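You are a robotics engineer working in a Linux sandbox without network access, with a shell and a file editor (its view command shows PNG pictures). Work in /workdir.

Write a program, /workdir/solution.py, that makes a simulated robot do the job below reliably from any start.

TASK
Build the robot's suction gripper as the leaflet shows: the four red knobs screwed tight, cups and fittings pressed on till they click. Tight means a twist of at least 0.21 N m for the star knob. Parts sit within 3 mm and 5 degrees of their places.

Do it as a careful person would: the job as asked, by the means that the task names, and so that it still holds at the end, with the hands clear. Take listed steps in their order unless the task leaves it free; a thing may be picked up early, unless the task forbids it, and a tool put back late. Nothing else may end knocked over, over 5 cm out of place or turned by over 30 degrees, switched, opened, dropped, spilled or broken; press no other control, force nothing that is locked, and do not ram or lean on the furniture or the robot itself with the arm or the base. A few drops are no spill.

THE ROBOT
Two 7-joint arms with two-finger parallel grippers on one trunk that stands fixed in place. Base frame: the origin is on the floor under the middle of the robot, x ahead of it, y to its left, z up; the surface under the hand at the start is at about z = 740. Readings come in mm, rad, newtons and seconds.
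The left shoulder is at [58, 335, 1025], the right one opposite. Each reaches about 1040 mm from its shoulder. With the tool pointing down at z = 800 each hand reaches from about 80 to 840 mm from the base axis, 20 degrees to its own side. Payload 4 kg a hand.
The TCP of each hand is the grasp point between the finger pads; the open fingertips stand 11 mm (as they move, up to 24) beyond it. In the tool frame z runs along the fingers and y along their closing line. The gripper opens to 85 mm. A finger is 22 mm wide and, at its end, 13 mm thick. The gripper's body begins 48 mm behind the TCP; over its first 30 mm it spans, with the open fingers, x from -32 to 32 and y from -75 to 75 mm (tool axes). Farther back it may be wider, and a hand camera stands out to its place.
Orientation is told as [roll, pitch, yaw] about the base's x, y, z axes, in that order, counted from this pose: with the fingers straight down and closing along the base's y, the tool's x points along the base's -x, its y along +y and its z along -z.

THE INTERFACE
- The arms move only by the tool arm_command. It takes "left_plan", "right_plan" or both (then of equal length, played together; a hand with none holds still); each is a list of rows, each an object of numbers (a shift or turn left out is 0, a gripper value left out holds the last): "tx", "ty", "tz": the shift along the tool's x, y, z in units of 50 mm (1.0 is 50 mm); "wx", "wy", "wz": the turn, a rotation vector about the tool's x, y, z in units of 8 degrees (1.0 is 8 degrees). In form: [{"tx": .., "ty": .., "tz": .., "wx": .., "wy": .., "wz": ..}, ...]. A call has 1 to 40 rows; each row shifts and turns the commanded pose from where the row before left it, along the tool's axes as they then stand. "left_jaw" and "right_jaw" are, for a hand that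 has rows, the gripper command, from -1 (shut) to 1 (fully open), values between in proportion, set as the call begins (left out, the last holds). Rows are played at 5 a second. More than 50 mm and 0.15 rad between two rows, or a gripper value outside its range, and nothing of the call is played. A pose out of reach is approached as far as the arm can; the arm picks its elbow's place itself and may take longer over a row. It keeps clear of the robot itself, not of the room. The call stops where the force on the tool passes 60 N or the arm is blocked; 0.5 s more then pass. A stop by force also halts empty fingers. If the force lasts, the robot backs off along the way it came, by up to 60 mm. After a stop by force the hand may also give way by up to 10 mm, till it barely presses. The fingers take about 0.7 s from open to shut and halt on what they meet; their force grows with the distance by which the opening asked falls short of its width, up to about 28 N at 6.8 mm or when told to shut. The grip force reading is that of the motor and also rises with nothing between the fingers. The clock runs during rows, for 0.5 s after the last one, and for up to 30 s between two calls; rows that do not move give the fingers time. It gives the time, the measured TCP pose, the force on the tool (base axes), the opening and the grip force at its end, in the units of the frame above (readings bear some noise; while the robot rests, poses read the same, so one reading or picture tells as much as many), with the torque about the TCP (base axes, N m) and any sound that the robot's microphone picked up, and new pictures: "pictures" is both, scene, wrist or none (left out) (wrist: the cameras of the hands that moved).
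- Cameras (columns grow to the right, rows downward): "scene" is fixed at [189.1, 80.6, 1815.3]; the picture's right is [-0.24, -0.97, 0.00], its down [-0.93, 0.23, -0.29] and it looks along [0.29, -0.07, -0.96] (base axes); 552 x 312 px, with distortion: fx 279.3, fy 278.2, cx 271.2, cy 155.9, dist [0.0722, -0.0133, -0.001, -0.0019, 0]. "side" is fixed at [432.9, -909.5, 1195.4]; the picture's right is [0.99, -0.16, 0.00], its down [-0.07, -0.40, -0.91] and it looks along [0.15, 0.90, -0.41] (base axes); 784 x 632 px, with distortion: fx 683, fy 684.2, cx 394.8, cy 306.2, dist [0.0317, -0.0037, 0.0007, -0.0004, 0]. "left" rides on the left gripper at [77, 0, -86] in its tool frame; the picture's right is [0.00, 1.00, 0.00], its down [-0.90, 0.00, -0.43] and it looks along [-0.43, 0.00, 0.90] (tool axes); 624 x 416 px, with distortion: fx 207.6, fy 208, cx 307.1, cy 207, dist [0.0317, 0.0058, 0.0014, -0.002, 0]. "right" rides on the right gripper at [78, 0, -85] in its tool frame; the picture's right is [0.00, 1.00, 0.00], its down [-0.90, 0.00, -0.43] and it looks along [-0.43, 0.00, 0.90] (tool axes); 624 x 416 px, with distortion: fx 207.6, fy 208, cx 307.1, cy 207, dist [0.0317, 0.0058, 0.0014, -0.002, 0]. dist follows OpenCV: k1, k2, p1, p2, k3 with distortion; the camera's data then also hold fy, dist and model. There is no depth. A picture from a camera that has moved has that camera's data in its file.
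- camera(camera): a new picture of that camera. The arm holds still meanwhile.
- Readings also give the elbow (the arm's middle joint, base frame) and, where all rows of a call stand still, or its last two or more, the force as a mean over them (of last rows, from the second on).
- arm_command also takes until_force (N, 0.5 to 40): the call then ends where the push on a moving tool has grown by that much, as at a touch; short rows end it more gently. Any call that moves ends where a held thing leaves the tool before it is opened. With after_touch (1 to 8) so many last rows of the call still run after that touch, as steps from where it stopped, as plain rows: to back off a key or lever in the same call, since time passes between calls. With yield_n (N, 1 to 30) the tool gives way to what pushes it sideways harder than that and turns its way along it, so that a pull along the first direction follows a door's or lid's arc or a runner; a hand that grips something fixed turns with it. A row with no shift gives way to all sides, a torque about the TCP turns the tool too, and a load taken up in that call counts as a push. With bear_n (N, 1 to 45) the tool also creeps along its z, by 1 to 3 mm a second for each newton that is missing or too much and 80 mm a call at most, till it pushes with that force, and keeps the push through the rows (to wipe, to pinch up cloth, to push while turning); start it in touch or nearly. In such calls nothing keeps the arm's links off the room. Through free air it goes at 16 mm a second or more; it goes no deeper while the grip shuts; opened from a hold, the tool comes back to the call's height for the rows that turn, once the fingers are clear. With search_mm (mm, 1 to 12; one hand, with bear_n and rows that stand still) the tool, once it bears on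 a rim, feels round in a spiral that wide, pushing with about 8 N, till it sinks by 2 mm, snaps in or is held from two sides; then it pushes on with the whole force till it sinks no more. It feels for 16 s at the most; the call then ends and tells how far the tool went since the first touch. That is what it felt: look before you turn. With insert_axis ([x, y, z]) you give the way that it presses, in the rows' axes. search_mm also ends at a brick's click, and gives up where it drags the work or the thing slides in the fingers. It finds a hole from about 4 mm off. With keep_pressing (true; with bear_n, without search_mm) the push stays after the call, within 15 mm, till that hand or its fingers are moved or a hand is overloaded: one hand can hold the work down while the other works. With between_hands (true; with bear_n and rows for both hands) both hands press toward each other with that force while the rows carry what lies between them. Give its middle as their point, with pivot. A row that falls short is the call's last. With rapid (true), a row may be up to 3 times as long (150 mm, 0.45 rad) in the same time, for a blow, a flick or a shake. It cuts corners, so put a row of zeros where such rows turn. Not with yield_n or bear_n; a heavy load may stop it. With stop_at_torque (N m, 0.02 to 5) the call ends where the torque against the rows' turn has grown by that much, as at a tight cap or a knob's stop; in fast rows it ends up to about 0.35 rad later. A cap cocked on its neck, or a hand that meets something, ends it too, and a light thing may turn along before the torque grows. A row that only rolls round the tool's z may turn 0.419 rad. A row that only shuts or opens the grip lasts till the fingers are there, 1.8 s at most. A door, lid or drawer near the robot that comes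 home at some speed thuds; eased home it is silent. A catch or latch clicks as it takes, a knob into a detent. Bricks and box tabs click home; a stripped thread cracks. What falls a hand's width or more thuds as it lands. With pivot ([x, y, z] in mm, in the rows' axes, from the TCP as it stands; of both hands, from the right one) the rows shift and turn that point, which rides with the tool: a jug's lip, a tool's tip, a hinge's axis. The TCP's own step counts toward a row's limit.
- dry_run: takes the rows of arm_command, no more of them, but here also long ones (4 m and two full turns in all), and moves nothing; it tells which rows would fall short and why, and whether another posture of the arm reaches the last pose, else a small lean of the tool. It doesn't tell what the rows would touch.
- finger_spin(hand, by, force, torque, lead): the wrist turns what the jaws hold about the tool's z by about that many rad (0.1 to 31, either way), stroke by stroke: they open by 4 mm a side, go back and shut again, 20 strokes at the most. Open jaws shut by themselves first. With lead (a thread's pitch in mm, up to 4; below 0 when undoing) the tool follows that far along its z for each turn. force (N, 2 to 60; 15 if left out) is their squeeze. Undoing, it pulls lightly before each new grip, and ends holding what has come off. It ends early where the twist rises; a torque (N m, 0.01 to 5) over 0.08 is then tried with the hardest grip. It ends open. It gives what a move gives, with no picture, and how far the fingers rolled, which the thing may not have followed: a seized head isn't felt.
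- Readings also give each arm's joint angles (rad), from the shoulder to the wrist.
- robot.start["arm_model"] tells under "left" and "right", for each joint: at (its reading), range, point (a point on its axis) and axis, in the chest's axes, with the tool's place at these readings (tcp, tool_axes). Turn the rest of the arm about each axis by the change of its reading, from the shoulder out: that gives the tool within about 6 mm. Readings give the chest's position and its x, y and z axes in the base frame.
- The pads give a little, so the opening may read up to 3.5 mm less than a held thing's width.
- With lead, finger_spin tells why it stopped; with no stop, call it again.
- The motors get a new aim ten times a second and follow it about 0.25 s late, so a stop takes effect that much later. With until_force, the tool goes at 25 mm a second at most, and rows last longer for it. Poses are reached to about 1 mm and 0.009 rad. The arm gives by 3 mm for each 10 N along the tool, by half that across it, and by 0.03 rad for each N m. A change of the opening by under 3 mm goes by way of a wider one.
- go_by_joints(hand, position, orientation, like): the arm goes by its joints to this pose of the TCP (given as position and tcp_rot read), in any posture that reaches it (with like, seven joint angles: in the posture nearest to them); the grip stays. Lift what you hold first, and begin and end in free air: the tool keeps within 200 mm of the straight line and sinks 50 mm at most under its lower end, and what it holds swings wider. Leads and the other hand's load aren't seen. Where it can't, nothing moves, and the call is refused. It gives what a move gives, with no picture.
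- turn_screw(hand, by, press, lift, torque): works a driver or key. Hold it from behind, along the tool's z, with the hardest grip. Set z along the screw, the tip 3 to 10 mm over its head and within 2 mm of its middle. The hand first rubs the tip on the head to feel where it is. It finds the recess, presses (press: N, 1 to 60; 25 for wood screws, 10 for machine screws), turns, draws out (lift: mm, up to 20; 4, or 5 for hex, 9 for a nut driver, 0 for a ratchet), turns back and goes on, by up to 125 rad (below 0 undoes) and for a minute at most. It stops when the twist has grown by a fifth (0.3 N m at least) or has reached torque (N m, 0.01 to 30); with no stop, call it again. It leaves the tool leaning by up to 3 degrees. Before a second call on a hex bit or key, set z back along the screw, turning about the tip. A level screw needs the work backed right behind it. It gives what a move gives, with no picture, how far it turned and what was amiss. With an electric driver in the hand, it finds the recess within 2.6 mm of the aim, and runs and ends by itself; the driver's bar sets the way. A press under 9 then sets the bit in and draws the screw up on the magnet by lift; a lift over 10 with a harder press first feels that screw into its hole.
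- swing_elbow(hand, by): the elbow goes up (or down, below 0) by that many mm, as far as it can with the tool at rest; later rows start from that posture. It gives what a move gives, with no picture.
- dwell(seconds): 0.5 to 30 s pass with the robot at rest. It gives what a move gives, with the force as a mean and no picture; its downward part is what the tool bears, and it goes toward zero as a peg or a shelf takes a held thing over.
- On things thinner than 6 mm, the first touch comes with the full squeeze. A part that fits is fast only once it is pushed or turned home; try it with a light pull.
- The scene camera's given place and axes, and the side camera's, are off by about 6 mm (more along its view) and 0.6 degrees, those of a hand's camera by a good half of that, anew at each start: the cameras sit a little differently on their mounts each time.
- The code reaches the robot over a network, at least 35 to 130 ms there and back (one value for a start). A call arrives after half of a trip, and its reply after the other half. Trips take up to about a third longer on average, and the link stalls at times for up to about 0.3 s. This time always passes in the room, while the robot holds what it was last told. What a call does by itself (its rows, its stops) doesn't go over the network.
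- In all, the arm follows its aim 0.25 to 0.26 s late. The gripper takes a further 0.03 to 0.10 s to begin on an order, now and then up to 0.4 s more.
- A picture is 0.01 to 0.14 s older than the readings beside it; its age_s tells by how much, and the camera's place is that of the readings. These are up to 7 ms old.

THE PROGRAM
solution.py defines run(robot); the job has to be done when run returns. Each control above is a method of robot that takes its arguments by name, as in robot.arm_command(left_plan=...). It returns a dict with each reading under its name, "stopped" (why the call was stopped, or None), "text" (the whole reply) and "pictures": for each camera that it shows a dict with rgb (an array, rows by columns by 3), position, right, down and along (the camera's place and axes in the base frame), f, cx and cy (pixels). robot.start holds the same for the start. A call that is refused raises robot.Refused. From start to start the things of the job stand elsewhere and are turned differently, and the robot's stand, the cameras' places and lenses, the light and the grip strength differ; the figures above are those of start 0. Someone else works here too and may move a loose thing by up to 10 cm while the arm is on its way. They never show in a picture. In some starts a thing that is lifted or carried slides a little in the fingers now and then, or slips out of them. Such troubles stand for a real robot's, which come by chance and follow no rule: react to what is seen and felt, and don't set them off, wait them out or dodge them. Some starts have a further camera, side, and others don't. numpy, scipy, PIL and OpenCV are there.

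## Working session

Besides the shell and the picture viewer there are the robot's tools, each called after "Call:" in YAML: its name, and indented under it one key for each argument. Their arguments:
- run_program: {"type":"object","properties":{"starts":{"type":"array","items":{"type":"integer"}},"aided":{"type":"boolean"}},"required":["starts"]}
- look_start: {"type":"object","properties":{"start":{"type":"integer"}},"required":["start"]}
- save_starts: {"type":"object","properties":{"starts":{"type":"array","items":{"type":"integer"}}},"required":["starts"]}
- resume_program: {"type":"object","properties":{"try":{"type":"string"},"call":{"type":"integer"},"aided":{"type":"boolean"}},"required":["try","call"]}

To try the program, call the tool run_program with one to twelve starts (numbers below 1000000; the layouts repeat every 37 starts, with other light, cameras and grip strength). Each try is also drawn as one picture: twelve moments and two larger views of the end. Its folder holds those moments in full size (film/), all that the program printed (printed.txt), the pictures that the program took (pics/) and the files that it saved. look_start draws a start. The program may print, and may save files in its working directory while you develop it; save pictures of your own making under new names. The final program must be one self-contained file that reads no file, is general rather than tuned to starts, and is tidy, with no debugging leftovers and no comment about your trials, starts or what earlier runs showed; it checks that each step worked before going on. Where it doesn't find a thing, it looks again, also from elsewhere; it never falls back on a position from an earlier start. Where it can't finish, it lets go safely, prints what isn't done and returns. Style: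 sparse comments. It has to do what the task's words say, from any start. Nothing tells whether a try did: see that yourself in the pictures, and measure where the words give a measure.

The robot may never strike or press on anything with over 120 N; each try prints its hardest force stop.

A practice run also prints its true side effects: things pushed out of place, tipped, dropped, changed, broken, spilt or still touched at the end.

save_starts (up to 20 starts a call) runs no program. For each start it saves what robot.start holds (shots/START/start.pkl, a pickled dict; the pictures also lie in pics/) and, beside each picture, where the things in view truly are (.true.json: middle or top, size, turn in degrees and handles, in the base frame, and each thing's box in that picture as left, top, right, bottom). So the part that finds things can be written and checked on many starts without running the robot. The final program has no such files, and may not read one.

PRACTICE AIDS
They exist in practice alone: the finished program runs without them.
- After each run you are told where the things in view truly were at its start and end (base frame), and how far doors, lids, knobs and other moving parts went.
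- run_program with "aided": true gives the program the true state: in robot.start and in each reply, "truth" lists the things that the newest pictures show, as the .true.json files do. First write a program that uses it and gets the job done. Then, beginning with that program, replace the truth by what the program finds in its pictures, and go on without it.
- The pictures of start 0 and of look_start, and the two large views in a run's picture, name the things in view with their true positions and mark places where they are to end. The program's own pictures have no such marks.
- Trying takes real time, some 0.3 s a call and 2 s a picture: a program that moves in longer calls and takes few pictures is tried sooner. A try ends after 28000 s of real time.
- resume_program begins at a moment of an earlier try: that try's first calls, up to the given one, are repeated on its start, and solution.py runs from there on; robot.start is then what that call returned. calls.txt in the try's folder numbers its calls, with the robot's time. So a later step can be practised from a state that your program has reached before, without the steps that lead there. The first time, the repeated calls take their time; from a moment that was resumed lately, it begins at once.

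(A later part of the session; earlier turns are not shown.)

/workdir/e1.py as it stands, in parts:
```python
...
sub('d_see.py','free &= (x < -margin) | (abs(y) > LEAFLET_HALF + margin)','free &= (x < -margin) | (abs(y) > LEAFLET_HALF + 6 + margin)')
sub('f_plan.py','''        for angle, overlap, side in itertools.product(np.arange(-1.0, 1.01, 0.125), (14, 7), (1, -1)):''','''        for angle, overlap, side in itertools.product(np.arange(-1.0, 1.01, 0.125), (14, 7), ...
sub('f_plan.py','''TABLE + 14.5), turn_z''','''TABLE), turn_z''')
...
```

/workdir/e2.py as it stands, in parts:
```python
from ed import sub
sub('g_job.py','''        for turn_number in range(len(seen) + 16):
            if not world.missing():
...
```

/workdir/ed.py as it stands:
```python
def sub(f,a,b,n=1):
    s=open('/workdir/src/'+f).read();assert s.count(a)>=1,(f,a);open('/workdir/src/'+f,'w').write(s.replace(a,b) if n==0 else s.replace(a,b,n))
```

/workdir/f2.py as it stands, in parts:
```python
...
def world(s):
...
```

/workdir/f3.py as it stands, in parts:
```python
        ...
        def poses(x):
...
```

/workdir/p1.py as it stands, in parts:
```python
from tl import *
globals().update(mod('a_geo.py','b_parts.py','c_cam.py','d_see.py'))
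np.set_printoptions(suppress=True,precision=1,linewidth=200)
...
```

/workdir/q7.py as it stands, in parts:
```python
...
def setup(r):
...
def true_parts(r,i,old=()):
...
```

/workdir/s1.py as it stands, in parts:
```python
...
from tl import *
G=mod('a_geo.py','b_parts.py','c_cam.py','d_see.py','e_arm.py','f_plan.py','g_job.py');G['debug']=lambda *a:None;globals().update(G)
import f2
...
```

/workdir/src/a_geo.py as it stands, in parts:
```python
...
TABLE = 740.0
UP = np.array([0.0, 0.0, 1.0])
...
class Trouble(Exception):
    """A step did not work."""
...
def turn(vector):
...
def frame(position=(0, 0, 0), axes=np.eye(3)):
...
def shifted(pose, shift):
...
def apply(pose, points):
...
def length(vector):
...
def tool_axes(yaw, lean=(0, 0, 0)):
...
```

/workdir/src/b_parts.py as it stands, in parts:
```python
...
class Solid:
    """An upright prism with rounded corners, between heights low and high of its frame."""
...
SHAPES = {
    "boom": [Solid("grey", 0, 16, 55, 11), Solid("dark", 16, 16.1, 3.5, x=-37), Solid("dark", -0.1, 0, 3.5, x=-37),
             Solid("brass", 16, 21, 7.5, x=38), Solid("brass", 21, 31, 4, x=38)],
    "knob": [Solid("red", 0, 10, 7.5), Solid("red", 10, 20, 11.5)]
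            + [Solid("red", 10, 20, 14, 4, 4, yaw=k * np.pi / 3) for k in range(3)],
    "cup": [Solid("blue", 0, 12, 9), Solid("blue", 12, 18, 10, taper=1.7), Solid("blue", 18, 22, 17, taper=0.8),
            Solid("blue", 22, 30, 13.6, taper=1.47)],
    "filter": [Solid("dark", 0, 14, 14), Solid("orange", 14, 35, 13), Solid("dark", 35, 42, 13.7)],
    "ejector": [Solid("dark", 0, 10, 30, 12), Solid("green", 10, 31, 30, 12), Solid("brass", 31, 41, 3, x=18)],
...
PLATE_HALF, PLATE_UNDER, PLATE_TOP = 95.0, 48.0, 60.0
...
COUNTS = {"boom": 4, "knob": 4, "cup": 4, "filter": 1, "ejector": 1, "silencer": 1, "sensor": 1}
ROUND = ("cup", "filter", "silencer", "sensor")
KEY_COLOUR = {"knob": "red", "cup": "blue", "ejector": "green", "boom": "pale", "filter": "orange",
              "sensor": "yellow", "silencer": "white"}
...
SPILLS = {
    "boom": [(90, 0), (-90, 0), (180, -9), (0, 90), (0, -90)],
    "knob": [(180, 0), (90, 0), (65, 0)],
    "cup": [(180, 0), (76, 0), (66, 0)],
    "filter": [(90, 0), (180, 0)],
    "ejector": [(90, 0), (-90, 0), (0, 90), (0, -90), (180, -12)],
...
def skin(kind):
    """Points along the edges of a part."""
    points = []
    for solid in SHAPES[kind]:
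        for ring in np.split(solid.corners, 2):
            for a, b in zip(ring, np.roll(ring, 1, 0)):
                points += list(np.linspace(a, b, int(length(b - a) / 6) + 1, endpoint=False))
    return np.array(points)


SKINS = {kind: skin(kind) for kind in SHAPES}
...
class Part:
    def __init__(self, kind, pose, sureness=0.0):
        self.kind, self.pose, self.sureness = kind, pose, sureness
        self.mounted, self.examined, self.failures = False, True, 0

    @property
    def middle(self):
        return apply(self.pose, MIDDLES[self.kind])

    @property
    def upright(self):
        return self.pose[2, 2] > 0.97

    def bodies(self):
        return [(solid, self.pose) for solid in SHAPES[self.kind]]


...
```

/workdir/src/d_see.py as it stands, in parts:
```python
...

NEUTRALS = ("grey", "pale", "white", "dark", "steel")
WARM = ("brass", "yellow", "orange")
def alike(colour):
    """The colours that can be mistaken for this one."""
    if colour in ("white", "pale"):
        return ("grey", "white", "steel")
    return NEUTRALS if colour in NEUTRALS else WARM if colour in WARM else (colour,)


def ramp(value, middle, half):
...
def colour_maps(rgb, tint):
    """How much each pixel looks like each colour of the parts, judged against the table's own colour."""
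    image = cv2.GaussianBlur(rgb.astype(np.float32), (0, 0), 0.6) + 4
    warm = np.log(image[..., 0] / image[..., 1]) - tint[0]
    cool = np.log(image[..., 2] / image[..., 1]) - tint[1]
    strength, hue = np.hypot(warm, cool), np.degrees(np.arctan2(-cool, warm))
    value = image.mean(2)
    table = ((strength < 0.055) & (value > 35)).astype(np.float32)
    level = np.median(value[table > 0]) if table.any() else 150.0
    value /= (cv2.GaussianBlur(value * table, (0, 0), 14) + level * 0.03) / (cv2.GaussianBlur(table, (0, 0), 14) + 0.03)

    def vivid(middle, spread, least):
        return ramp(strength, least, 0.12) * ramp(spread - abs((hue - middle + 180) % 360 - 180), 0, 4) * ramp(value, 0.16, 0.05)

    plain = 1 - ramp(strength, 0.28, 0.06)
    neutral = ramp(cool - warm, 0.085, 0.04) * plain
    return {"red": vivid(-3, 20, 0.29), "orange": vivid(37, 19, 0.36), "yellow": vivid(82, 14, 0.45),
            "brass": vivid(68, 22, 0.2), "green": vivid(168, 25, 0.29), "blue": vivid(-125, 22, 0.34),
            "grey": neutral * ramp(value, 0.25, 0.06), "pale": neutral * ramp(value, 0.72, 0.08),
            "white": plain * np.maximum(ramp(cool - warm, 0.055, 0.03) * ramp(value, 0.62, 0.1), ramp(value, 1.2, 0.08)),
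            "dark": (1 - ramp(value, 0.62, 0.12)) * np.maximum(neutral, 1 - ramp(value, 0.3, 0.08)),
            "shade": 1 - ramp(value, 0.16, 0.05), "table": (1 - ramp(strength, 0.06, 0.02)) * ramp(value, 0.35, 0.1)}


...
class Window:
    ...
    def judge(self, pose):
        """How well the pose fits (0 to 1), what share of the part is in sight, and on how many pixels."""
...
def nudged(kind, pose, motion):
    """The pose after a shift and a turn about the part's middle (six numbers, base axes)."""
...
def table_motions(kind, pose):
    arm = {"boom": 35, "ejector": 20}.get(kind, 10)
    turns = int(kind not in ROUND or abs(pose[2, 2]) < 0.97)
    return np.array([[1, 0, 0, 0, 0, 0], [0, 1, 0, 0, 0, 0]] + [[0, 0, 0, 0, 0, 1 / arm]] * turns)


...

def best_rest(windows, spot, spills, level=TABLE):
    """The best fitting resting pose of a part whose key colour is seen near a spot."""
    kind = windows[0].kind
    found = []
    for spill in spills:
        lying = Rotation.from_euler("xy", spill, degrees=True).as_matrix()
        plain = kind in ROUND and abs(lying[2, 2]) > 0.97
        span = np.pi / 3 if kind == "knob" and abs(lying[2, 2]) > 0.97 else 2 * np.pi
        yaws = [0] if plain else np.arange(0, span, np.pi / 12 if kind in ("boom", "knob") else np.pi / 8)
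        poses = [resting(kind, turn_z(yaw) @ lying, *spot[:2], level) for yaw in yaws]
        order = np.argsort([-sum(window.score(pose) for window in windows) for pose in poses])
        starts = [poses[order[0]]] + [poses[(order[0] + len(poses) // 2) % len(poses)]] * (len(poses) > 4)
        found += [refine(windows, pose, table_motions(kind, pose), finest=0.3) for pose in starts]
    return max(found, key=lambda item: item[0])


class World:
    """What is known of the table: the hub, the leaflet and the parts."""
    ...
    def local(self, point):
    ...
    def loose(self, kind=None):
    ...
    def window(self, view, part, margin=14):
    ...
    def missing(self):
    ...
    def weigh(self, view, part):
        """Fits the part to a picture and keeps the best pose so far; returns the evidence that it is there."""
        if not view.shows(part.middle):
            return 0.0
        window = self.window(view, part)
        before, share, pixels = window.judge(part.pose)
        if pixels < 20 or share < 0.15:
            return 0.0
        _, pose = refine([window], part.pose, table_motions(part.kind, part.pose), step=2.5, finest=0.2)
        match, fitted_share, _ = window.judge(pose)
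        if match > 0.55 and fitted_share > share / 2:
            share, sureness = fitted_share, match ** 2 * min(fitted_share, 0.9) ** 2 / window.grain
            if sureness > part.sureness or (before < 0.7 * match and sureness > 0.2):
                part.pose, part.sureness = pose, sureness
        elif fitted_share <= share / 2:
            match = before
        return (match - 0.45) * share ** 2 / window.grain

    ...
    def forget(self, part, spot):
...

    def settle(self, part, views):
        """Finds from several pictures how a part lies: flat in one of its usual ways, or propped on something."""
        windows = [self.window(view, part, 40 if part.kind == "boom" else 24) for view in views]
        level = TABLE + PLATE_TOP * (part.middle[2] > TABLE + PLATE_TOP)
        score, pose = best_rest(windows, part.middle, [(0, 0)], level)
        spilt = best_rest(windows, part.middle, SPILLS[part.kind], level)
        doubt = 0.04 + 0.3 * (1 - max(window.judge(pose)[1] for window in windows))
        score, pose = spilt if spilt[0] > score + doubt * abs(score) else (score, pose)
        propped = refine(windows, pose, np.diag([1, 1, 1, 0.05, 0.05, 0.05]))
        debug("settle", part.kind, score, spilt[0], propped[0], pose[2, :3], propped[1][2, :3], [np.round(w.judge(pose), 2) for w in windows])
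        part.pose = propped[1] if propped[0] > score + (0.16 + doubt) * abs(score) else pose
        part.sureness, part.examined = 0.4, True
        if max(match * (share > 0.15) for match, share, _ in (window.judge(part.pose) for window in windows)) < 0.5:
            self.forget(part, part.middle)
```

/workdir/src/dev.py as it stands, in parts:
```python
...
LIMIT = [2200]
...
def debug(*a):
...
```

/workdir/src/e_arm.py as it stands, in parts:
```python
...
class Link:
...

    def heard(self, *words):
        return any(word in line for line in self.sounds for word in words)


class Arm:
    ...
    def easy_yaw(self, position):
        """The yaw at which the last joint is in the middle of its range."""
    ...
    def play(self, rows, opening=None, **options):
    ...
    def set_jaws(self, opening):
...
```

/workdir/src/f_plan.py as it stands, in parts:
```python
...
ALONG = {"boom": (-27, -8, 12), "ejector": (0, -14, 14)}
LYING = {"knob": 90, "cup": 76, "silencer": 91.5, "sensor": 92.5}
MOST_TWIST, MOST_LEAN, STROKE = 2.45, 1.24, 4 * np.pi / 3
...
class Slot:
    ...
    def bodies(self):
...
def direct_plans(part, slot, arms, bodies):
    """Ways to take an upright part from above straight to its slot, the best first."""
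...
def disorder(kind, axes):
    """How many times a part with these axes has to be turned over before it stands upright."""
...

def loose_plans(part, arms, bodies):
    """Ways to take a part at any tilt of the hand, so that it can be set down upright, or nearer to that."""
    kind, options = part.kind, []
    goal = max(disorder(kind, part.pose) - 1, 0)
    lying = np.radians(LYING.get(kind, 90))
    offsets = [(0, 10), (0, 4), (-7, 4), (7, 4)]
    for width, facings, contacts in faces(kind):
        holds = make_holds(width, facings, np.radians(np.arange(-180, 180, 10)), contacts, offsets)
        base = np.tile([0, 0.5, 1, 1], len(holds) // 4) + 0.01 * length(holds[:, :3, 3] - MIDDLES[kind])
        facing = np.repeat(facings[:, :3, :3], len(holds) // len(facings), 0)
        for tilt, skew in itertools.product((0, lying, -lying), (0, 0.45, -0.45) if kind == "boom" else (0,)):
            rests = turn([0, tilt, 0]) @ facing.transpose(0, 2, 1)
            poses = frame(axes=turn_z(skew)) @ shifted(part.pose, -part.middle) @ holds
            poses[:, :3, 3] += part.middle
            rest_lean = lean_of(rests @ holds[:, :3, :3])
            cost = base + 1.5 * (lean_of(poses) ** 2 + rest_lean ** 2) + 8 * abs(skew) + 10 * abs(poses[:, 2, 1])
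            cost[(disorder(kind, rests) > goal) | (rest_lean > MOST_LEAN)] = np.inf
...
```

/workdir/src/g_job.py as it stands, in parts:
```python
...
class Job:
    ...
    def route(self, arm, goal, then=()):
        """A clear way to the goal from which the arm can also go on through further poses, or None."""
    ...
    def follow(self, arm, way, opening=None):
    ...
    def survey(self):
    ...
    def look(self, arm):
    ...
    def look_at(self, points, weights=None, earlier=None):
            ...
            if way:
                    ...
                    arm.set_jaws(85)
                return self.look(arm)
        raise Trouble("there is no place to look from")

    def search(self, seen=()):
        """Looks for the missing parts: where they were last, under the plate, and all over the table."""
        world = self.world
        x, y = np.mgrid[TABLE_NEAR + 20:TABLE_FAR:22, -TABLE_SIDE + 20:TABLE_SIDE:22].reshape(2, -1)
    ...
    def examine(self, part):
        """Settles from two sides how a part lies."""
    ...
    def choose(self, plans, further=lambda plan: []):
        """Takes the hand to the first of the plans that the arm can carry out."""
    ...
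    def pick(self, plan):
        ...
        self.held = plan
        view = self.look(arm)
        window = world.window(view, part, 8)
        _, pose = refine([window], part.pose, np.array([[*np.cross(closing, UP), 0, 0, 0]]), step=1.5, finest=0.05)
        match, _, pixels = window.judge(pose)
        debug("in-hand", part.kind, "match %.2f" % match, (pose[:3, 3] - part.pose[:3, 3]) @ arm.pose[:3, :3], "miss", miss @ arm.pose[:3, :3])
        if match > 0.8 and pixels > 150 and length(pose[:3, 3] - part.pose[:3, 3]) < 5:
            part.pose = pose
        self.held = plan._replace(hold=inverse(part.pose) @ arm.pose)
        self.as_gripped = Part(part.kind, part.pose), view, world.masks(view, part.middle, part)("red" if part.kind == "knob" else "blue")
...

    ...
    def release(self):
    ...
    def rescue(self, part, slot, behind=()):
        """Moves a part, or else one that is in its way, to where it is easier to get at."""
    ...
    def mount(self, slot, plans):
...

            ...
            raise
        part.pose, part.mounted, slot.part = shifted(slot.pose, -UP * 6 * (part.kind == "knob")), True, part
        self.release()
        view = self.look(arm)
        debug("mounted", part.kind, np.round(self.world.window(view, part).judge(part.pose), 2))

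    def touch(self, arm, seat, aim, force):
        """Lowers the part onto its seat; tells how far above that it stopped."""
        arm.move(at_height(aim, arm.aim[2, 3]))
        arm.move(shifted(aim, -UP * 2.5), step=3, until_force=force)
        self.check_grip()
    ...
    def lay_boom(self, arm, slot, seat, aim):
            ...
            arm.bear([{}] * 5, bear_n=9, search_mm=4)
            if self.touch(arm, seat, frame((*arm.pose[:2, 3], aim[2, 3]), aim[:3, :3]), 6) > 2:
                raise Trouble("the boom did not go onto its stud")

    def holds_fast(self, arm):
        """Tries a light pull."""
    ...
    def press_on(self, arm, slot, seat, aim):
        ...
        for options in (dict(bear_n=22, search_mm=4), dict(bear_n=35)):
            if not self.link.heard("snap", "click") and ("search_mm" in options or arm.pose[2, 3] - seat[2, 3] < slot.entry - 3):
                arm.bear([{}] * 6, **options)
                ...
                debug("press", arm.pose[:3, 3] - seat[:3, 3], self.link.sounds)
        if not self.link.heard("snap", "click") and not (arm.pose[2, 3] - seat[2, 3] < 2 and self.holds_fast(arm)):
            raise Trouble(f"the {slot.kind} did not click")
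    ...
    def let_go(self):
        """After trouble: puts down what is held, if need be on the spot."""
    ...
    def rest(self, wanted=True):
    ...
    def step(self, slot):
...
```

```bash
cd /workdir; grep -B3 -A4 'snap, pop' runs/021_*/log.txt | cut -c1-210 | sed 's/runs.021_//; s/log.txt//'; cat > e3.py <<'E'
from ed import sub
sub('b_parts.py','''    "knob": [Solid("red", 0, 10, 7.5), Solid("red", 10, 20, 11.5)]
            + [Solid("red", 10, 20, 14, 4, 4, yaw=k * np.pi / 3) for k in range(3)],''','''    "knob": [Solid("red", 0, 7.5, 7.5), Solid("red", 7.5, 20, 11.5)]
            + [Solid("red", 7.5, 20, 14, 4, 4, yaw=k * np.pi / 3) for k in range(3)],''')
sub('b_parts.py','''[Solid("dark", 0, 14, 14), Solid("orange", 14, 35, 13), Solid("dark", 35, 42, 13.7)]''','''[Solid("glossy", 0, 14, 14), Solid("orange", 14, 35, 13), Solid("glossy", 35, 42, 13.7)]''')
sub('b_parts.py','''"knob": [(180, 0), (90, 0), (65, 0)],
    "cup": [(180, 0), (76, 0), (66, 0)],''','''"knob": [(180, 0), (90, 0), (50, 0)],
    "cup": [(180, 0), (60, 0), (90, 0)],''')
sub('b_parts.py','''    for solid in SHAPES[kind]:
        for ring in np.split''','''    for solid in SHAPES[kind] if kind != "knob" else [SHAPES[kind][0], Solid("red", 7.5, 20, 14)]:
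        for ring in np.split''')
sub('d_see.py','NEUTRALS = ("grey", "pale", "white", "dark", "steel")','NEUTRALS = ("grey", "pale", "white", "dark", "glossy", "steel")')
sub('d_see.py','return ("grey", "white", "steel")','return ("grey", "white", "glossy", "steel")')
sub('d_see.py','''    neutral = ramp(cool - warm, 0.085, 0.04) * plain
''','''    neutral = ramp(cool - warm, 0.085, 0.04) * plain
    glossy = np.maximum(neutral, 1 - ramp(value, 0.3, 0.08))
''')
sub('d_see.py','''"dark": (1 - ramp(value, 0.62, 0.12)) * np.maximum(neutral, 1 - ramp(value, 0.3, 0.08)),''','''"glossy": glossy, "dark": glossy * (1 - ramp(value, 0.62, 0.12)),''')
sub('d_see.py','''    return np.array([[1, 0, 0, 0, 0, 0], [0, 1, 0, 0, 0, 0]] + [[0, 0, 0, 0, 0, 1 / arm]] * turns)''',
'''    rolls = int(kind == "knob" and abs(pose[2, 2]) < 0.97)
    return np.array([[1, 0, 0, 0, 0, 0], [0, 1, 0, 0, 0, 0]] + [[0, 0, 0, 0, 0, 1 / arm]] * turns
                    + [[0, 0, 0, *pose[:3, 2] / arm]] * rolls)''')
sub('d_see.py','def best_rest(windows, spot, spills, level=TABLE):','def best_rest(windows, spot, spills, level, tries=2):')
sub('d_see.py','''        order = np.argsort([-sum(window.score(pose) for window in windows) for pose in poses])
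        starts = [poses[order[0]]] + [poses[(order[0] + len(poses) // 2) % len(poses)]] * (len(poses) > 4)
''','''        best = np.argmax([sum(window.score(pose) for window in windows) for pose in poses])
        starts = (poses[best:] + poses[:best])[::max(len(poses) // tries, 4)]
''')
sub('d_see.py','''        match, fitted_share, _ = window.judge(pose)
''','''        if part.kind not in ROUND:
            pose = max(pose, nudged(part.kind, pose, np.append(0 * UP, np.pi * UP)), key=window.score)
        match, fitted_share, _ = window.judge(pose)
''')
sub('d_see.py','''        if part.kind not in ROUND:
            pose = max(''','''        if part.kind in OBLONG:
            pose = max(''')
sub('b_parts.py','''ROUND = ("cup", "filter", "silencer", "sensor")
''','''ROUND, OBLONG = ("cup", "filter", "silencer", "sensor"), ("boom", "ejector")
''')
sub('d_see.py','''    def settle(self, part, views):''','''    def confirm(self, view, part):
        """Fits a part afresh from close by, in case it was moved or mistaken."""
        if part.upright:
            wide = self.window(view, part, 62 if part.kind == "boom" else 30)
            part.pose = best_rest([wide], part.middle, [(0, 0)], part.level)[1]
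        part.sureness = 0
        self.weigh(view, part)
        match, share, _ = self.window(view, part).judge(part.pose)
        debug("confirm", part.kind, "%.2f %.2f" % (match, share))
        if share > 0.3 and match < 0.5:
            self.forget(part, part.middle)
        elif share > 0.6 and match < 0.8 and part.kind in ("knob", "cup") and part.failures % 2 == 0:
            part.examined = False

    def settle(self, part, views):''')
sub('d_see.py','''        level = TABLE + PLATE_TOP * (part.middle[2] > TABLE + PLATE_TOP)
        score, pose = best_rest(windows, part.middle, [(0, 0)], level)
        spilt = best_rest(windows, part.middle, SPILLS[part.kind], level)''','''        score, pose = best_rest(windows, part.middle, [(0, 0)], part.level)
        spilt = best_rest(windows, part.middle, SPILLS[part.kind], part.level, tries=6)''')
sub('b_parts.py','''    @property
    def upright(self):''','''    @property
    def level(self):
        return TABLE + PLATE_TOP * (self.middle[2] > TABLE + PLATE_TOP)

    @property
    def upright(self):''')
sub('f_plan.py','"cup": 76,','"cup": 60,')
sub('f_plan.py','''def loose_plans(part, arms, bodies):
    """Ways to take a part at any tilt of the hand, so that it can be set down upright, or nearer to that."""
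    kind, options = part.kind, []
    goal = max(disorder(kind, part.pose) - 1, 0)
''','''def loose_plans(part, arms, bodies):
    """Ways to take a part at any tilt of the hand, so that it can be set down nearer to upright, or else as it lies."""
    now = disorder(part.kind, part.pose)
    return now and turning_plans(part, arms, bodies, now - 1) or turning_plans(part, arms, bodies, now)


def turning_plans(part, arms, bodies, goal):
    kind, options = part.kind, []
''')
sub('f_plan.py','itertools.product((0, lying, -lying), ','itertools.product((0, lying, -lying, np.pi)[:(1, 3, 4)[goal]], ')
sub('g_job.py','''        self.look(arm)
        if part not in world.parts or length(apply(part.pose, SKINS[part.kind]).mean(0) - apply(expected, SKINS[part.kind]).mean(0)) > 5:
            raise Trouble(f"the {part.kind} is not where it was")
        if part.kind not in ALONG and part.upright:
            part.pose = frame(part.pose[:3, 3], expected[:3, :3])
''','''        view = self.look(arm)
        if part in world.parts:
            world.confirm(view, part)
        if part.kind not in OBLONG:  # its spin about its own axis does not matter
            part.pose = frame(part.pose[:3, 3], turn(np.cross(expected[:3, 2], part.pose[:3, 2])) @ expected[:3, :3])
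        if part not in world.parts or not part.examined or length(apply(part.pose - expected, SKINS[part.kind])).max() > 7:
            raise Trouble(f"the {part.kind} is not as it was")
''')
sub('g_job.py','''        part.pose, part.mounted, slot.part = shifted(slot.pose, -UP * 6 * (part.kind == "knob")), True, part
        self.release()
        view = self.look(arm)
        debug("mounted", part.kind, np.round(self.world.window(view, part).judge(part.pose), 2))
''','''        part.pose, part.mounted, slot.part = shifted(slot.pose, -UP * 6 * (part.kind == "knob")), True, part
        self.release()
        match, share, _ = self.world.window(self.look(arm), part).judge(part.pose)
        debug("mounted", part.kind, "%.2f %.2f" % (match, share))
        if self.link.heard("pop") or share > 0.2 and match < 0.45:
            slot.part = None
            self.world.forget(part, part.middle)
            raise Trouble(f"the {part.kind} did not stay in its place")
''')
sub('g_job.py','aim[:3, :3]), 6) > 2:','aim[:3, :3]), 6) > 4.5:')
sub('g_job.py','''        if not self.link.heard("snap", "click") and not (arm.pose[2, 3] - seat[2, 3] < 2 and self.holds_fast(arm)):''','''        if not self.link.heard("snap", "click"):''')
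E
python e3.py; grep -n 'ALONG' src/*.py | cut -c1-150
```

```text
start62/-1280.3 arm_co r n1 {'until_force': 5} p[559.5, -117.1, 883.6] r[-0.002, -0.002, -2.618] F[0.0, -0.4, 0.1] Tz0.0 w16.8 j[0.5, 0.7, 0.2, 1.4, -0.2, 1.1, 0.3] v103
start62/-1281.1 arm_co r n1 {} p[560.3, -118.2, 883.3] r[-0.002, -0.002, -2.618] F[0.2, 0.5, 0.9] Tz0.04 w16.8 j[0.5, 0.7, 0.2, 1.4, -0.2, 1.1, 0.3] v103
start62/-1283.0 arm_co r n6 {'until_force': 5} p[560.5, -118.5, 871.8] r[-0.002, 0.0, -2.616] F[-0.1, 0.5, 0.3] Tz0.01 w16.8 j[0.5, 0.7, 0.2, 1.4, -0.2, 1.0, 0.3] v103
start62/:    | heard: snap, pop
start62/-    | stopped in row 6 (right hand): the force on the tool changed by as much as was asked; the commanded pose now lies on the row's line, as far along as the tool got
start62/-#### 1283 touch [ 0.42 -0.58  1.19] [-0.1  0.5  0.3]
start62/-1284.0 arm_co r n1 {'right_jaw': -0.27} p[560.4, -118.5, 871.7] r[-0.002, 0.0, -2.616] F[-0.4, -1.0, -0.6] Tz0.01 w30.9 j[0.5, 0.7, 0.2, 1.4, -0.2, 1.0, 0.3] v103
start62/-1285.8 arm_co r n3 {'until_force': 8} p[559.9, -118.2, 902.4] r[-0.002, 0.0, -2.616] F[-0.9, 0.0, -0.4] Tz0.0 w30.9 j[0.5, 0.7, 0.2, 1.4, -0.2, 1.1, 0.3] v103
src/f_plan.py:11:ALONG = {"boom": (-27, -8, 12), "ejector": (0, -14, 14)}
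src/f_plan.py:105:    balls, symmetric, alongs = swept_hand(width, width + 14), kind not in ALONG, ALONG.get(kind, [0])
```

```bash
cd /workdir; cat > e4.py <<'E'
from ed import sub
sub('e_arm.py','''    def heard(self, *words):
        return any(word in line for line in self.sounds for word in words)
''','''    def latched(self):
        """Whether a part was heard to snap in and not to pop out again."""
        return sum(line.count("snap") + line.count("click") - line.count("pop") for line in self.sounds) > 0
''')
sub('g_job.py','if self.link.heard("pop") or share > 0.2','if share > 0.2')
sub('g_job.py','if not self.link.heard("snap", "click") and (','if not self.link.latched() and (')
sub('g_job.py','if not self.link.heard("snap", "click"):','if not self.link.latched():')
sub('f_plan.py','kind not in ALONG','kind not in OBLONG')
E
python e4.py; cat > src/t_drop.py <<'E'
def _build(self):
    self.survey()
    w = self.world
    rng = np.random.default_rng(int(abs(self.link.robot.start['left_position'][0]) * 10))
    def attempt(f, n=1):
        for _ in range(n):
            try:
                f(); return True
            except Trouble as t:
                print(f"{t}"); self.let_go()
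    if rng.random() < 0.6:
        for slot in self.slots[:3]:
            for _ in range(12):
                if not slot.part: attempt(lambda: self.step(slot))
    for kind in rng.permutation(list(COUNTS)):
        slot = next(s for s in self.slots if s.kind == kind and not s.part)
        def plans_for(p): return direct_plans(p, slot, self.arms, w.bodies(p))
        options = [pl for p in w.loose(kind) for pl in plans_for(p)[:3]]
        if not options: continue
        def drop():
            plan = self.choose(options); self.pick(plan); arm = plan.arm
            for _ in range(10):
                spot = apply(w.hub, (*rng.uniform(-125, 125, 2), rng.uniform(135, 160)))
                goal = frame(spot, tool_axes(arm.easy_yaw(spot) + rng.uniform(-1, 1), np.append(rng.uniform(-.25, .25, 2), 0)))
                way = self.route(arm, goal)
                if way: break
            self.follow(arm, way); arm.set_jaws(plan.opening + 10); arm.play([{}] * 5)
            self.held = None; w.forget(plan.part, arm.pose[:3, 3])
        if not attempt(drop): continue
        old = list(w.parts); t0 = self.link.state['time']; ok = False; told = False
        for k in range(14):
            def one():
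                if w.missing(): self.search(); w.last_seen.clear()
                for p in w.loose():
                    if not p.examined: return self.examine(p)
                for p in w.loose():
                    if p not in old and (p.level > TABLE or not p.upright or p.kind == kind and not plans_for(p)):
                        debug('PRINT rescue', p.kind, w.local(p.middle), p.pose[2, :3])
                        try: return self.rescue(p, slot if p.kind == kind else None)
                        except Trouble: p.failures += 1; raise
                raise StopIteration
            try:
                if not attempt(one): self.rest(k % 2)
            except StopIteration:
                ok = not w.missing(); break
            if not told:
                T = [t for t in (self.link.state.get('truth') or []) if kind in t['name'] and all(length(p.middle - t['centre']) > 12 for p in old)]
                if T: debug('PRINT truth', kind, w.local(T[0]['centre']), T[0]['tilt']); told = True
        print('DROP', kind, 'ok' if ok else 'FAILED', round(self.link.state['time'] - t0))
    raise SystemError
Job.build = _build
LIMIT[0] = 1700
_p2 = print
def print(*a):
    (_p2 if a[0] == 'DROP' or 'Traceback' in a[0] or 'File' in a[0] or 'real' in a[0] else lambda *a: debug('PRINT', *a))(*a)
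E
sh mk.sh t_drop.py; cat > q16.py <<'E'
from q7 import *
World.forget.__globals__['debug']=lambda *a:print(*a[:7])
for r,k,ii,xy in (('021_start44','knob',(57,58),(186,130)),('021_start44','knob',(60,61),(186,130)),('021_start64','cup',(33,34),(114,-112)),('021_start72','filter',(28,31),(95,91))):
    V,w=setup(r);w.parts=true_parts(r,ii[0]);p=min([p for p in w.parts if p.kind==k],key=lambda p:length(w.local(p.middle)[:2]-xy));t0=time.time()
    w.settle(p,[V[i] for i in ii]);print(w.local(p.middle),p.pose[2,:3],[np.round(w.window(V[i],p).judge(p.pose)[0],2) for i in ii],'%.1fs'%(time.time()-t0))
for r,k,i,xy,m in (('021_start64','boom',28,(259,287),[14,-58,0,0,0,0]),('021_start58','boom',57,(216,346),[0,0,0,0,0,np.pi]),('021_start58','ejector',47,(0,0),[0,0,0,0,0,np.pi])):
    V,w=setup(r);w.parts=true_parts(r,i);p=min([p for p in w.parts if p.kind==k],key=lambda p:length(w.local(p.middle)[:2]-xy));T=p.pose
    p.pose=nudged(k,T,-np.array(m,float));t0=time.time();w.confirm(V[i],p);print(length(apply(p.pose-T,SKINS[k])).max(),'%.1fs'%(time.time()-t0))
E
python q16.py; timeout 300 python s1.py 4 21
```

```text
settle knob 2177.5390341789075 2177.5390341789075 2233.8865267267324 [ 0.3  1.  -0. ] [0.3 1.  0. ]
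[186.1 128.5  13.8] [ 0.3  1.  -0. ] [np.float32(0.93), np.float32(0.94)] 3.3s
settle knob 1935.7429101346563 1935.7429101346563 1945.9676682210124 [0.3 1.  0. ] [0.3 1.  0. ]
[186.8 128.5  13.8] [0.3 1.  0. ] [np.float32(0.97), np.float32(0.96)] 2.7s
settle cup 2780.2453457759766 2780.2453457759766 2805.9868260522035 [0.  0.9 0.5] [-0.   0.8  0.5]
[ 114.6 -112.4   15.2] [0.  0.9 0.5] [np.float32(0.94), np.float32(0.94)] 1.6s
settle filter 832.0039073161215 854.8252011635985 923.2688474824868 [0. 0. 1.] [-0.1 -0.   1. ]
[94.3 91.2 21. ] [0. 0. 1.] [np.float32(0.86), np.float32(0.68)] 1.2s
confirm boom 0.75 1.00
139.62910258160352 0.4s
confirm boom 0.92 1.00
0.8448664870565656 0.3s
confirm ejector 0.91 1.00
0.771572131852524 0.3s
4 ok 37s boo:l/20 RAKE(knob 5.7) boo:r kno:r RAKE(knob 3.5) boo:l kno:r kno:l/40 ................
21 ok 39s kno:r/20 boo:l/20 kno:l RAKE(cup 5.3) boo:l cup:r RAKE(cup 3.4) boo:l cup:r/20 ................
```

Call:
run_program:
  starts: [74,77,79,80,83,87,92,94]
  aided: true

```text
start 74: the program ran to its end; ended at 1709 s after 616 calls; force stops 0; side effects: grip cup1 on the floor; picture: runs/022_start74/film.png
truly, at the start (base frame, mm): gripper boom middle [399.0, 351.0, 755.0], turned 82.0 degrees; gripper boom middle [451.0, 294.0, 755.0], turned -91.0 degrees; gripper boom middle [552.0, 300.0, 755.0], turned -139.0 degrees; gripper boom middle [669.0, 246.0, 755.0], turned -48.0 degrees; star knob middle [459.0, 135.0, 750.0], turned -123.0 degrees; bellows cup middle [510.0, -376.0, 755.0], turned 62.0 degrees; star knob middle [623.0, 20.0, 750.0], turned -128.0 degrees; bellows cup middle [490.0, -166.0, 755.0], turned -5.0 degrees; star knob middle [561.0, 422.0, 750.0], turned -8.0 degrees; bellows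 cup middle [664.0, -78.0, 755.0], turned -81.0 degrees; star knob middle [639.0, 138.0, 750.0], turned 114.0 degrees; bellows cup middle [586.0, -134.0, 755.0], turned 2.0 degrees; vacuum filter middle [718.0, -283.0, 761.0], turned -155.0 degrees; vacuum ejector middle [405.0, -87.0, 760.0], turned -37.0 degrees; exhaust silencer middle [451.0, -454.0, 759.0], turned 62.0 degrees; panel sensor middle [440.0, -269.0, 763.0], turned -15.0 degrees
truly, at the end (base frame, mm): gripper boom middle [463.0, 14.0, 815.0], turned -15.0 degrees; gripper boom middle [431.0, 79.0, 815.0], turned 135.0 degrees; gripper boom middle [590.0, -80.0, 817.0], turned -45.0 degrees; gripper boom middle [589.0, 79.0, 815.0], turned 45.0 degrees; star knob middle [459.0, 135.0, 750.0], turned -123.0 degrees; bellows cup middle [510.0, -376.0, 755.0], turned 62.0 degrees; star knob middle [725.0, 103.0, 750.0], turned -60.0 degrees; bellows cup middle [313.0, -63.0, 15.0], turned -76.0 degrees; star knob middle [561.0, 422.0, 750.0], turned -8.0 degrees; bellows cup middle [664.0, -78.0, 755.0], turned -81.0 degrees; star knob middle [639.0, 138.0, 750.0], turned 114.0 degrees; bellows cup middle [566.0, -146.0, 755.0], turned -50.0 degrees; vacuum filter middle [718.0, -283.0, 761.0], turned -155.0 degrees; vacuum ejector middle [576.0, -251.0, 760.0], turned -60.0 degrees; exhaust silencer middle [125.0, -113.0, 55.0], turned -45.0 degrees; panel sensor middle [495.0, -100.0, 750.0], turned 136.0 degrees
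DROP silencer FAILED 324
DROP boom FAILED 506
DROP cup FAILED 146
real 3099 sim 1709 cpu 486

start 77: the program ran to its end; ended at 1704 s after 695 calls; force stops 0; side effects: grip ejector on the floor; picture: runs/022_start77/film.png
truly, at the start (base frame, mm): gripper boom middle [377.0, 395.0, 755.0], turned 50.0 degrees; gripper boom middle [456.0, 227.0, 755.0], turned -154.0 degrees; gripper boom middle [479.0, 499.0, 755.0], turned 26.0 degrees; gripper boom middle [556.0, 359.0, 755.0], turned 169.0 degrees; star knob middle [628.0, 98.0, 750.0], turned 179.0 degrees; bellows cup middle [457.0, -74.0, 755.0], turned -145.0 degrees; star knob middle [365.0, 193.0, 750.0], turned -103.0 degrees; bellows cup middle [528.0, -246.0, 755.0], turned -136.0 degrees; star knob middle [383.0, 142.0, 750.0], turned -66.0 degrees; bellows cup middle [660.0, -16.0, 755.0], turned 171.0 degrees; star knob middle [628.0, 457.0, 750.0], turned 142.0 degrees; bellows cup middle [670.0, -338.0, 755.0], turned 73.0 degrees; vacuum filter middle [603.0, -299.0, 761.0], turned 47.0 degrees; vacuum ejector middle [467.0, -158.0, 760.0], turned 172.0 degrees; exhaust silencer middle [620.0, -171.0, 759.0], turned -3.0 degrees; panel sensor middle [634.0, -73.0, 763.0], turned 166.0 degrees
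truly, at the end (base frame, mm): gripper boom middle [589.0, -29.0, 815.0], turned -45.0 degrees; gripper boom middle [589.0, 130.0, 815.0], turned 45.0 degrees; gripper boom middle [479.0, 499.0, 755.0], turned 26.0 degrees; gripper boom middle [431.0, 128.0, 815.0], turned 136.0 degrees; star knob middle [725.0, 150.0, 750.0], turned -107.0 degrees; bellows cup middle [457.0, -74.0, 755.0], turned -145.0 degrees; star knob middle [365.0, 193.0, 750.0], turned -103.0 degrees; bellows cup middle [528.0, -246.0, 755.0], turned -136.0 degrees; star knob middle [751.0, -175.0, 750.0], turned -15.0 degrees; bellows cup middle [339.0, 73.0, 755.0], turned -104.0 degrees; star knob middle [628.0, 457.0, 750.0], turned 142.0 degrees; bellows cup middle [670.0, -338.0, 755.0], turned 73.0 degrees; vacuum filter middle [427.0, -250.0, 761.0], turned -10.0 degrees; vacuum ejector middle [163.0, -509.0, 12.0], turned -34.0 degrees; exhaust silencer middle [749.0, 44.0, 759.0], turned -39.0 degrees; panel sensor middle [700.0, -99.0, 763.0], turned -177.0 degrees
DROP knob ok 46
DROP silencer ok 301
DROP ejector FAILED 179
DROP filter FAILED 468
real 2774 sim 1704 cpu 433

start 79: the program ran to its end; ended at 1704 s after 506 calls; force stops 0; side effects: grip knob0 on the floor; grip cup2 on the floor; picture: runs/022_start79/film.png
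truly, at the start (base frame, mm): gripper boom middle [274.0, 313.0, 755.0], turned 87.0 degrees; gripper boom middle [390.0, 331.0, 755.0], turned -36.0 degrees; gripper boom middle [416.0, 191.0, 755.0], turned 47.0 degrees; gripper boom middle [647.0, 257.0, 755.0], turned 50.0 degrees; star knob middle [264.0, 46.0, 750.0], turned 4.0 degrees; bellows cup middle [521.0, -170.0, 755.0], turned -134.0 degrees; star knob middle [301.0, 134.0, 750.0], turned -37.0 degrees; bellows cup middle [269.0, -236.0, 755.0], turned -26.0 degrees; star knob middle [310.0, -67.0, 750.0], turned -10.0 degrees; bellows cup middle [533.0, 9.0, 755.0], turned 133.0 degrees; star knob middle [533.0, 75.0, 750.0], turned -171.0 degrees; bellows cup middle [486.0, -79.0, 755.0], turned 177.0 degrees; vacuum filter middle [372.0, -349.0, 761.0], turned -46.0 degrees; vacuum ejector middle [362.0, -148.0, 760.0], turned 169.0 degrees; exhaust silencer middle [247.0, -83.0, 759.0], turned -128.0 degrees; panel sensor middle [554.0, -393.0, 763.0], turned 23.0 degrees
truly, at the end (base frame, mm): gripper boom middle [274.0, 313.0, 755.0], turned 87.0 degrees; gripper boom middle [390.0, 331.0, 755.0], turned -36.0 degrees; gripper boom middle [476.0, -275.0, 755.0], turned 15.0 degrees; gripper boom middle [647.0, 257.0, 755.0], turned 50.0 degrees; star knob middle [74.0, 320.0, 14.0], turned 119.0 degrees; bellows cup middle [521.0, -170.0, 755.0], turned -134.0 degrees; star knob middle [301.0, 134.0, 750.0], turned -37.0 degrees; bellows cup middle [269.0, -236.0, 755.0], turned -26.0 degrees; star knob middle [310.0, -67.0, 750.0], turned -10.0 degrees; bellows cup middle [-158.0, 579.0, 17.0], turned -113.0 degrees; star knob middle [533.0, 75.0, 750.0], turned -171.0 degrees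; bellows cup middle [486.0, -79.0, 755.0], turned 177.0 degrees; vacuum filter middle [395.0, 8.0, 814.0], turned 4.0 degrees; vacuum ejector middle [362.0, -148.0, 760.0], turned 169.0 degrees; exhaust silencer middle [171.0, -48.0, 55.0], turned -161.0 degrees; panel sensor middle [554.0, -393.0, 763.0], turned 23.0 degrees
DROP boom ok 126
DROP filter FAILED 467
DROP knob FAILED 501
real 3275 sim 1704 cpu 695

start 80: the program ran to its end; ended at 1701 s after 783 calls; force stops 0; side effects: none; picture: runs/022_start80/film.png
truly, at the start (base frame, mm): gripper boom middle [400.0, 280.0, 755.0], turned 139.0 degrees; gripper boom middle [368.0, 69.0, 755.0], turned 50.0 degrees; gripper boom middle [642.0, 172.0, 755.0], turned -73.0 degrees; gripper boom middle [706.0, 397.0, 755.0], turned 39.0 degrees; star knob middle [538.0, 302.0, 750.0], turned 77.0 degrees; bellows cup middle [477.0, -204.0, 755.0], turned 17.0 degrees; star knob middle [381.0, -37.0, 750.0], turned 70.0 degrees; bellows cup middle [571.0, -386.0, 755.0], turned 45.0 degrees; star knob middle [713.0, 187.0, 750.0], turned -62.0 degrees; bellows cup middle [554.0, -149.0, 755.0], turned 43.0 degrees; star knob middle [528.0, 354.0, 750.0], turned -37.0 degrees; bellows cup middle [466.0, -85.0, 755.0], turned 34.0 degrees; vacuum filter middle [685.0, -10.0, 761.0], turned 139.0 degrees; vacuum ejector middle [720.0, -142.0, 760.0], turned -46.0 degrees; exhaust silencer middle [401.0, -312.0, 759.0], turned -91.0 degrees; panel sensor middle [481.0, -312.0, 763.0], turned -126.0 degrees
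truly, at the end (base frame, mm): gripper boom middle [590.0, -80.0, 815.0], turned -45.0 degrees; gripper boom middle [538.0, -22.0, 815.0], turned -109.0 degrees; gripper boom middle [589.0, 80.0, 815.0], turned 45.0 degrees; gripper boom middle [431.0, 79.0, 815.0], turned 135.0 degrees; star knob middle [538.0, 302.0, 750.0], turned 77.0 degrees; bellows cup middle [477.0, -204.0, 755.0], turned 17.0 degrees; star knob middle [414.0, -147.0, 750.0], turned -31.0 degrees; bellows cup middle [571.0, -386.0, 755.0], turned 45.0 degrees; star knob middle [713.0, 187.0, 750.0], turned -62.0 degrees; bellows cup middle [554.0, -149.0, 755.0], turned 43.0 degrees; star knob middle [528.0, 354.0, 750.0], turned -37.0 degrees; bellows cup middle [376.0, -202.0, 755.0], turned 64.0 degrees; vacuum filter middle [624.0, 201.0, 761.0], turned -83.0 degrees; vacuum ejector middle [675.0, -200.0, 770.0], turned 15.0 degrees; exhaust silencer middle [401.0, -312.0, 759.0], turned -91.0 degrees; panel sensor middle [481.0, -312.0, 763.0], turned -126.0 degrees
DROP ejector FAILED 273
DROP knob FAILED 44
DROP boom FAILED 147
real 2523 sim 1701 cpu 312

start 83: the program ran to its end; ended at 1702 s after 715 calls; force stops 0; side effects: none; picture: runs/022_start83/film.png
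truly, at the start (base frame, mm): gripper boom middle [501.0, 322.0, 755.0], turned 173.0 degrees; gripper boom middle [530.0, 440.0, 755.0], turned 28.0 degrees; gripper boom middle [321.0, 524.0, 755.0], turned 115.0 degrees; gripper boom middle [634.0, 367.0, 755.0], turned 88.0 degrees; star knob middle [389.0, 330.0, 750.0], turned -2.0 degrees; bellows cup middle [406.0, -110.0, 755.0], turned -80.0 degrees; star knob middle [352.0, 74.0, 750.0], turned -57.0 degrees; bellows cup middle [588.0, -81.0, 755.0], turned 93.0 degrees; star knob middle [342.0, 177.0, 750.0], turned -91.0 degrees; bellows cup middle [367.0, -14.0, 755.0], turned 79.0 degrees; star knob middle [569.0, 84.0, 750.0], turned -98.0 degrees; bellows cup middle [605.0, 159.0, 755.0], turned 115.0 degrees; vacuum filter middle [591.0, -17.0, 761.0], turned -113.0 degrees; vacuum ejector middle [316.0, -132.0, 760.0], turned -70.0 degrees; exhaust silencer middle [637.0, 67.0, 759.0], turned -73.0 degrees; panel sensor middle [586.0, -137.0, 763.0], turned -88.0 degrees
truly, at the end (base frame, mm): gripper boom middle [539.0, 230.0, 815.0], turned 45.0 degrees; gripper boom middle [458.0, 192.0, 815.0], turned -48.0 degrees; gripper boom middle [381.0, 229.0, 815.0], turned 135.0 degrees; gripper boom middle [539.0, 71.0, 815.0], turned -45.0 degrees; star knob middle [389.0, 330.0, 750.0], turned -2.0 degrees; bellows cup middle [406.0, -110.0, 755.0], turned -80.0 degrees; star knob middle [301.0, -50.0, 750.0], turned -75.0 degrees; bellows cup middle [588.0, -81.0, 755.0], turned 93.0 degrees; star knob middle [300.0, 326.0, 750.0], turned -75.0 degrees; bellows cup middle [367.0, -14.0, 755.0], turned 79.0 degrees; star knob middle [676.0, 249.0, 750.0], turned -150.0 degrees; bellows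 cup middle [731.0, 424.0, 755.0], turned -56.0 degrees; vacuum filter middle [499.0, -128.0, 761.0], turned -177.0 degrees; vacuum ejector middle [643.0, 80.0, 752.0], turned -80.0 degrees; exhaust silencer middle [674.0, 351.0, 759.0], turned -71.0 degrees; panel sensor middle [576.0, -175.0, 763.0], turned 174.0 degrees
DROP filter ok 41
DROP sensor ok 58
DROP silencer ok 80
DROP cup ok 47
DROP boom FAILED 145
real 2735 sim 1702 cpu 420

start 87: the program ran to its end; ended at 1704 s after 601 calls; force stops 0; side effects: grip cup3 on the floor; grip filter on the floor; picture: runs/022_start87/film.png
truly, at the start (base frame, mm): gripper boom middle [710.0, 385.0, 755.0], turned 101.0 degrees; gripper boom middle [553.0, 118.0, 755.0], turned -165.0 degrees; gripper boom middle [867.0, 247.0, 755.0], turned 36.0 degrees; gripper boom middle [705.0, 157.0, 755.0], turned 129.0 degrees; star knob middle [552.0, 327.0, 750.0], turned -12.0 degrees; bellows cup middle [501.0, -43.0, 755.0], turned -134.0 degrees; star knob middle [461.0, 364.0, 750.0], turned 152.0 degrees; bellows cup middle [708.0, -106.0, 755.0], turned -49.0 degrees; star knob middle [431.0, 77.0, 750.0], turned 151.0 degrees; bellows cup middle [567.0, -225.0, 755.0], turned -137.0 degrees; star knob middle [551.0, 208.0, 750.0], turned 122.0 degrees; bellows cup middle [781.0, -38.0, 755.0], turned -4.0 degrees; vacuum filter middle [441.0, -394.0, 761.0], turned 138.0 degrees; vacuum ejector middle [770.0, -167.0, 760.0], turned -178.0 degrees; exhaust silencer middle [706.0, -287.0, 759.0], turned -1.0 degrees; panel sensor middle [527.0, -444.0, 763.0], turned 46.0 degrees
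truly, at the end (base frame, mm): gripper boom middle [710.0, 385.0, 755.0], turned 101.0 degrees; gripper boom middle [530.0, 80.0, 815.0], turned 135.0 degrees; gripper boom middle [690.0, -80.0, 815.0], turned -45.0 degrees; gripper boom middle [689.0, 79.0, 815.0], turned 45.0 degrees; star knob middle [552.0, 327.0, 750.0], turned -12.0 degrees; bellows cup middle [474.0, -199.0, 755.0], turned -119.0 degrees; star knob middle [461.0, 364.0, 750.0], turned 152.0 degrees; bellows cup middle [776.0, -248.0, 755.0], turned -19.0 degrees; star knob middle [525.0, 225.0, 750.0], turned 127.0 degrees; bellows cup middle [567.0, -225.0, 755.0], turned -137.0 degrees; star knob middle [775.0, 225.0, 750.0], turned 120.0 degrees; bellows cup middle [7.0, 627.0, 17.0], turned 167.0 degrees; vacuum filter middle [600.0, 38.0, 14.0], turned 135.0 degrees; vacuum ejector middle [770.0, -167.0, 760.0], turned -178.0 degrees; exhaust silencer middle [706.0, -287.0, 759.0], turned -1.0 degrees; panel sensor middle [651.0, -225.0, 763.0], turned 71.0 degrees
DROP sensor ok 91
DROP cup FAILED 180
DROP filter FAILED 212
real 2869 sim 1704 cpu 520

start 92: the program ran to its end; ended at 1457 s after 651 calls; force stops 0; side effects: none; picture: runs/022_start92/film.png
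truly, at the start (base frame, mm): gripper boom middle [414.0, 174.0, 755.0], turned 84.0 degrees; gripper boom middle [468.0, 35.0, 755.0], turned 175.0 degrees; gripper boom middle [563.0, 99.0, 755.0], turned 21.0 degrees; gripper boom middle [666.0, -54.0, 755.0], turned -8.0 degrees; star knob middle [707.0, 57.0, 750.0], turned -136.0 degrees; bellows cup middle [520.0, -621.0, 755.0], turned -154.0 degrees; star knob middle [553.0, 229.0, 750.0], turned -175.0 degrees; bellows cup middle [535.0, -52.0, 755.0], turned -165.0 degrees; star knob middle [411.0, -161.0, 750.0], turned -5.0 degrees; bellows cup middle [690.0, -143.0, 755.0], turned -143.0 degrees; star knob middle [854.0, 164.0, 750.0], turned -168.0 degrees; bellows cup middle [476.0, -501.0, 755.0], turned 21.0 degrees; vacuum filter middle [413.0, -328.0, 761.0], turned -9.0 degrees; vacuum ejector middle [504.0, -274.0, 760.0], turned -90.0 degrees; exhaust silencer middle [550.0, -268.0, 759.0], turned -124.0 degrees; panel sensor middle [626.0, -444.0, 763.0], turned 11.0 degrees
truly, at the end (base frame, mm): gripper boom middle [414.0, 174.0, 755.0], turned 84.0 degrees; gripper boom middle [468.0, 35.0, 755.0], turned 175.0 degrees; gripper boom middle [562.0, -148.0, 815.0], turned -20.0 degrees; gripper boom middle [666.0, -54.0, 755.0], turned -8.0 degrees; star knob middle [707.0, 57.0, 750.0], turned -136.0 degrees; bellows cup middle [520.0, -621.0, 755.0], turned -154.0 degrees; star knob middle [553.0, 229.0, 750.0], turned -175.0 degrees; bellows cup middle [535.0, -52.0, 755.0], turned -165.0 degrees; star knob middle [626.0, 99.0, 754.0], turned 61.0 degrees; bellows cup middle [906.0, -234.0, 755.0], turned 87.0 degrees; star knob middle [854.0, 164.0, 750.0], turned -168.0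 degrees; bellows cup middle [476.0, -501.0, 755.0], turned 21.0 degrees; vacuum filter middle [724.0, -325.0, 761.0], turned -36.0 degrees; vacuum ejector middle [774.0, -425.0, 752.0], turned 105.0 degrees; panel sensor middle [474.0, -399.0, 763.0], turned -173.0 degrees
DROP filter ok 60
DROP sensor ok 143
DROP boom FAILED 408
DROP knob FAILED 281
DROP cup FAILED 55
DROP ejector ok 183
real 3910 sim 1457 cpu 1299

start 94: the program ran to its end; ended at 1556 s after 733 calls; force stops 0; side effects: none; picture: runs/022_start94/film.png
truly, at the start (base frame, mm): gripper boom middle [426.0, 162.0, 755.0], turned -97.0 degrees; gripper boom middle [517.0, 221.0, 755.0], turned -51.0 degrees; gripper boom middle [713.0, 209.0, 755.0], turned 119.0 degrees; gripper boom middle [594.0, 386.0, 755.0], turned -164.0 degrees; star knob middle [489.0, 135.0, 750.0], turned -21.0 degrees; bellows cup middle [530.0, -397.0, 755.0], turned -77.0 degrees; star knob middle [621.0, 295.0, 750.0], turned 66.0 degrees; bellows cup middle [545.0, -510.0, 755.0], turned 90.0 degrees; star knob middle [627.0, 222.0, 750.0], turned 106.0 degrees; bellows cup middle [357.0, 45.0, 755.0], turned -161.0 degrees; star knob middle [664.0, -109.0, 750.0], turned 124.0 degrees; bellows cup middle [683.0, -212.0, 755.0], turned 125.0 degrees; vacuum filter middle [492.0, -253.0, 761.0], turned -138.0 degrees; vacuum ejector middle [453.0, -159.0, 760.0], turned -96.0 degrees; exhaust silencer middle [384.0, -112.0, 759.0], turned 174.0 degrees; panel sensor middle [581.0, -282.0, 763.0], turned 179.0 degrees
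truly, at the end (base frame, mm): gripper boom middle [589.0, -79.0, 815.0], turned -45.0 degrees; gripper boom middle [589.0, 79.0, 815.0], turned 45.0 degrees; gripper boom middle [431.0, 79.0, 815.0], turned 135.0 degrees; gripper boom middle [801.0, 125.0, 755.0], turned 105.0 degrees; star knob middle [500.0, 275.0, 750.0], turned 90.0 degrees; bellows cup middle [530.0, -397.0, 755.0], turned -77.0 degrees; star knob middle [621.0, 295.0, 750.0], turned 66.0 degrees; bellows cup middle [545.0, -510.0, 755.0], turned 90.0 degrees; star knob middle [726.0, 249.0, 750.0], turned 105.0 degrees; bellows cup middle [553.0, 206.0, 755.0], turned 158.0 degrees; star knob middle [727.0, -121.0, 750.0], turned 180.0 degrees; bellows cup middle [683.0, -212.0, 755.0], turned 125.0 degrees; vacuum filter middle [800.0, -75.0, 761.0], turned 106.0 degrees; vacuum ejector middle [475.0, -151.0, 752.0], turned 67.0 degrees; exhaust silencer middle [582.0, 19.0, 749.0], turned 12.0 degrees; panel sensor middle [649.0, 201.0, 763.0], turned -153.0 degrees
DROP knob ok 221
DROP silencer FAILED 307
DROP boom ok 200
DROP filter ok 50
DROP cup FAILED 25
DROP sensor ok 246
DROP ejector FAILED 75
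real 3722 sim 1556 cpu 1316
```

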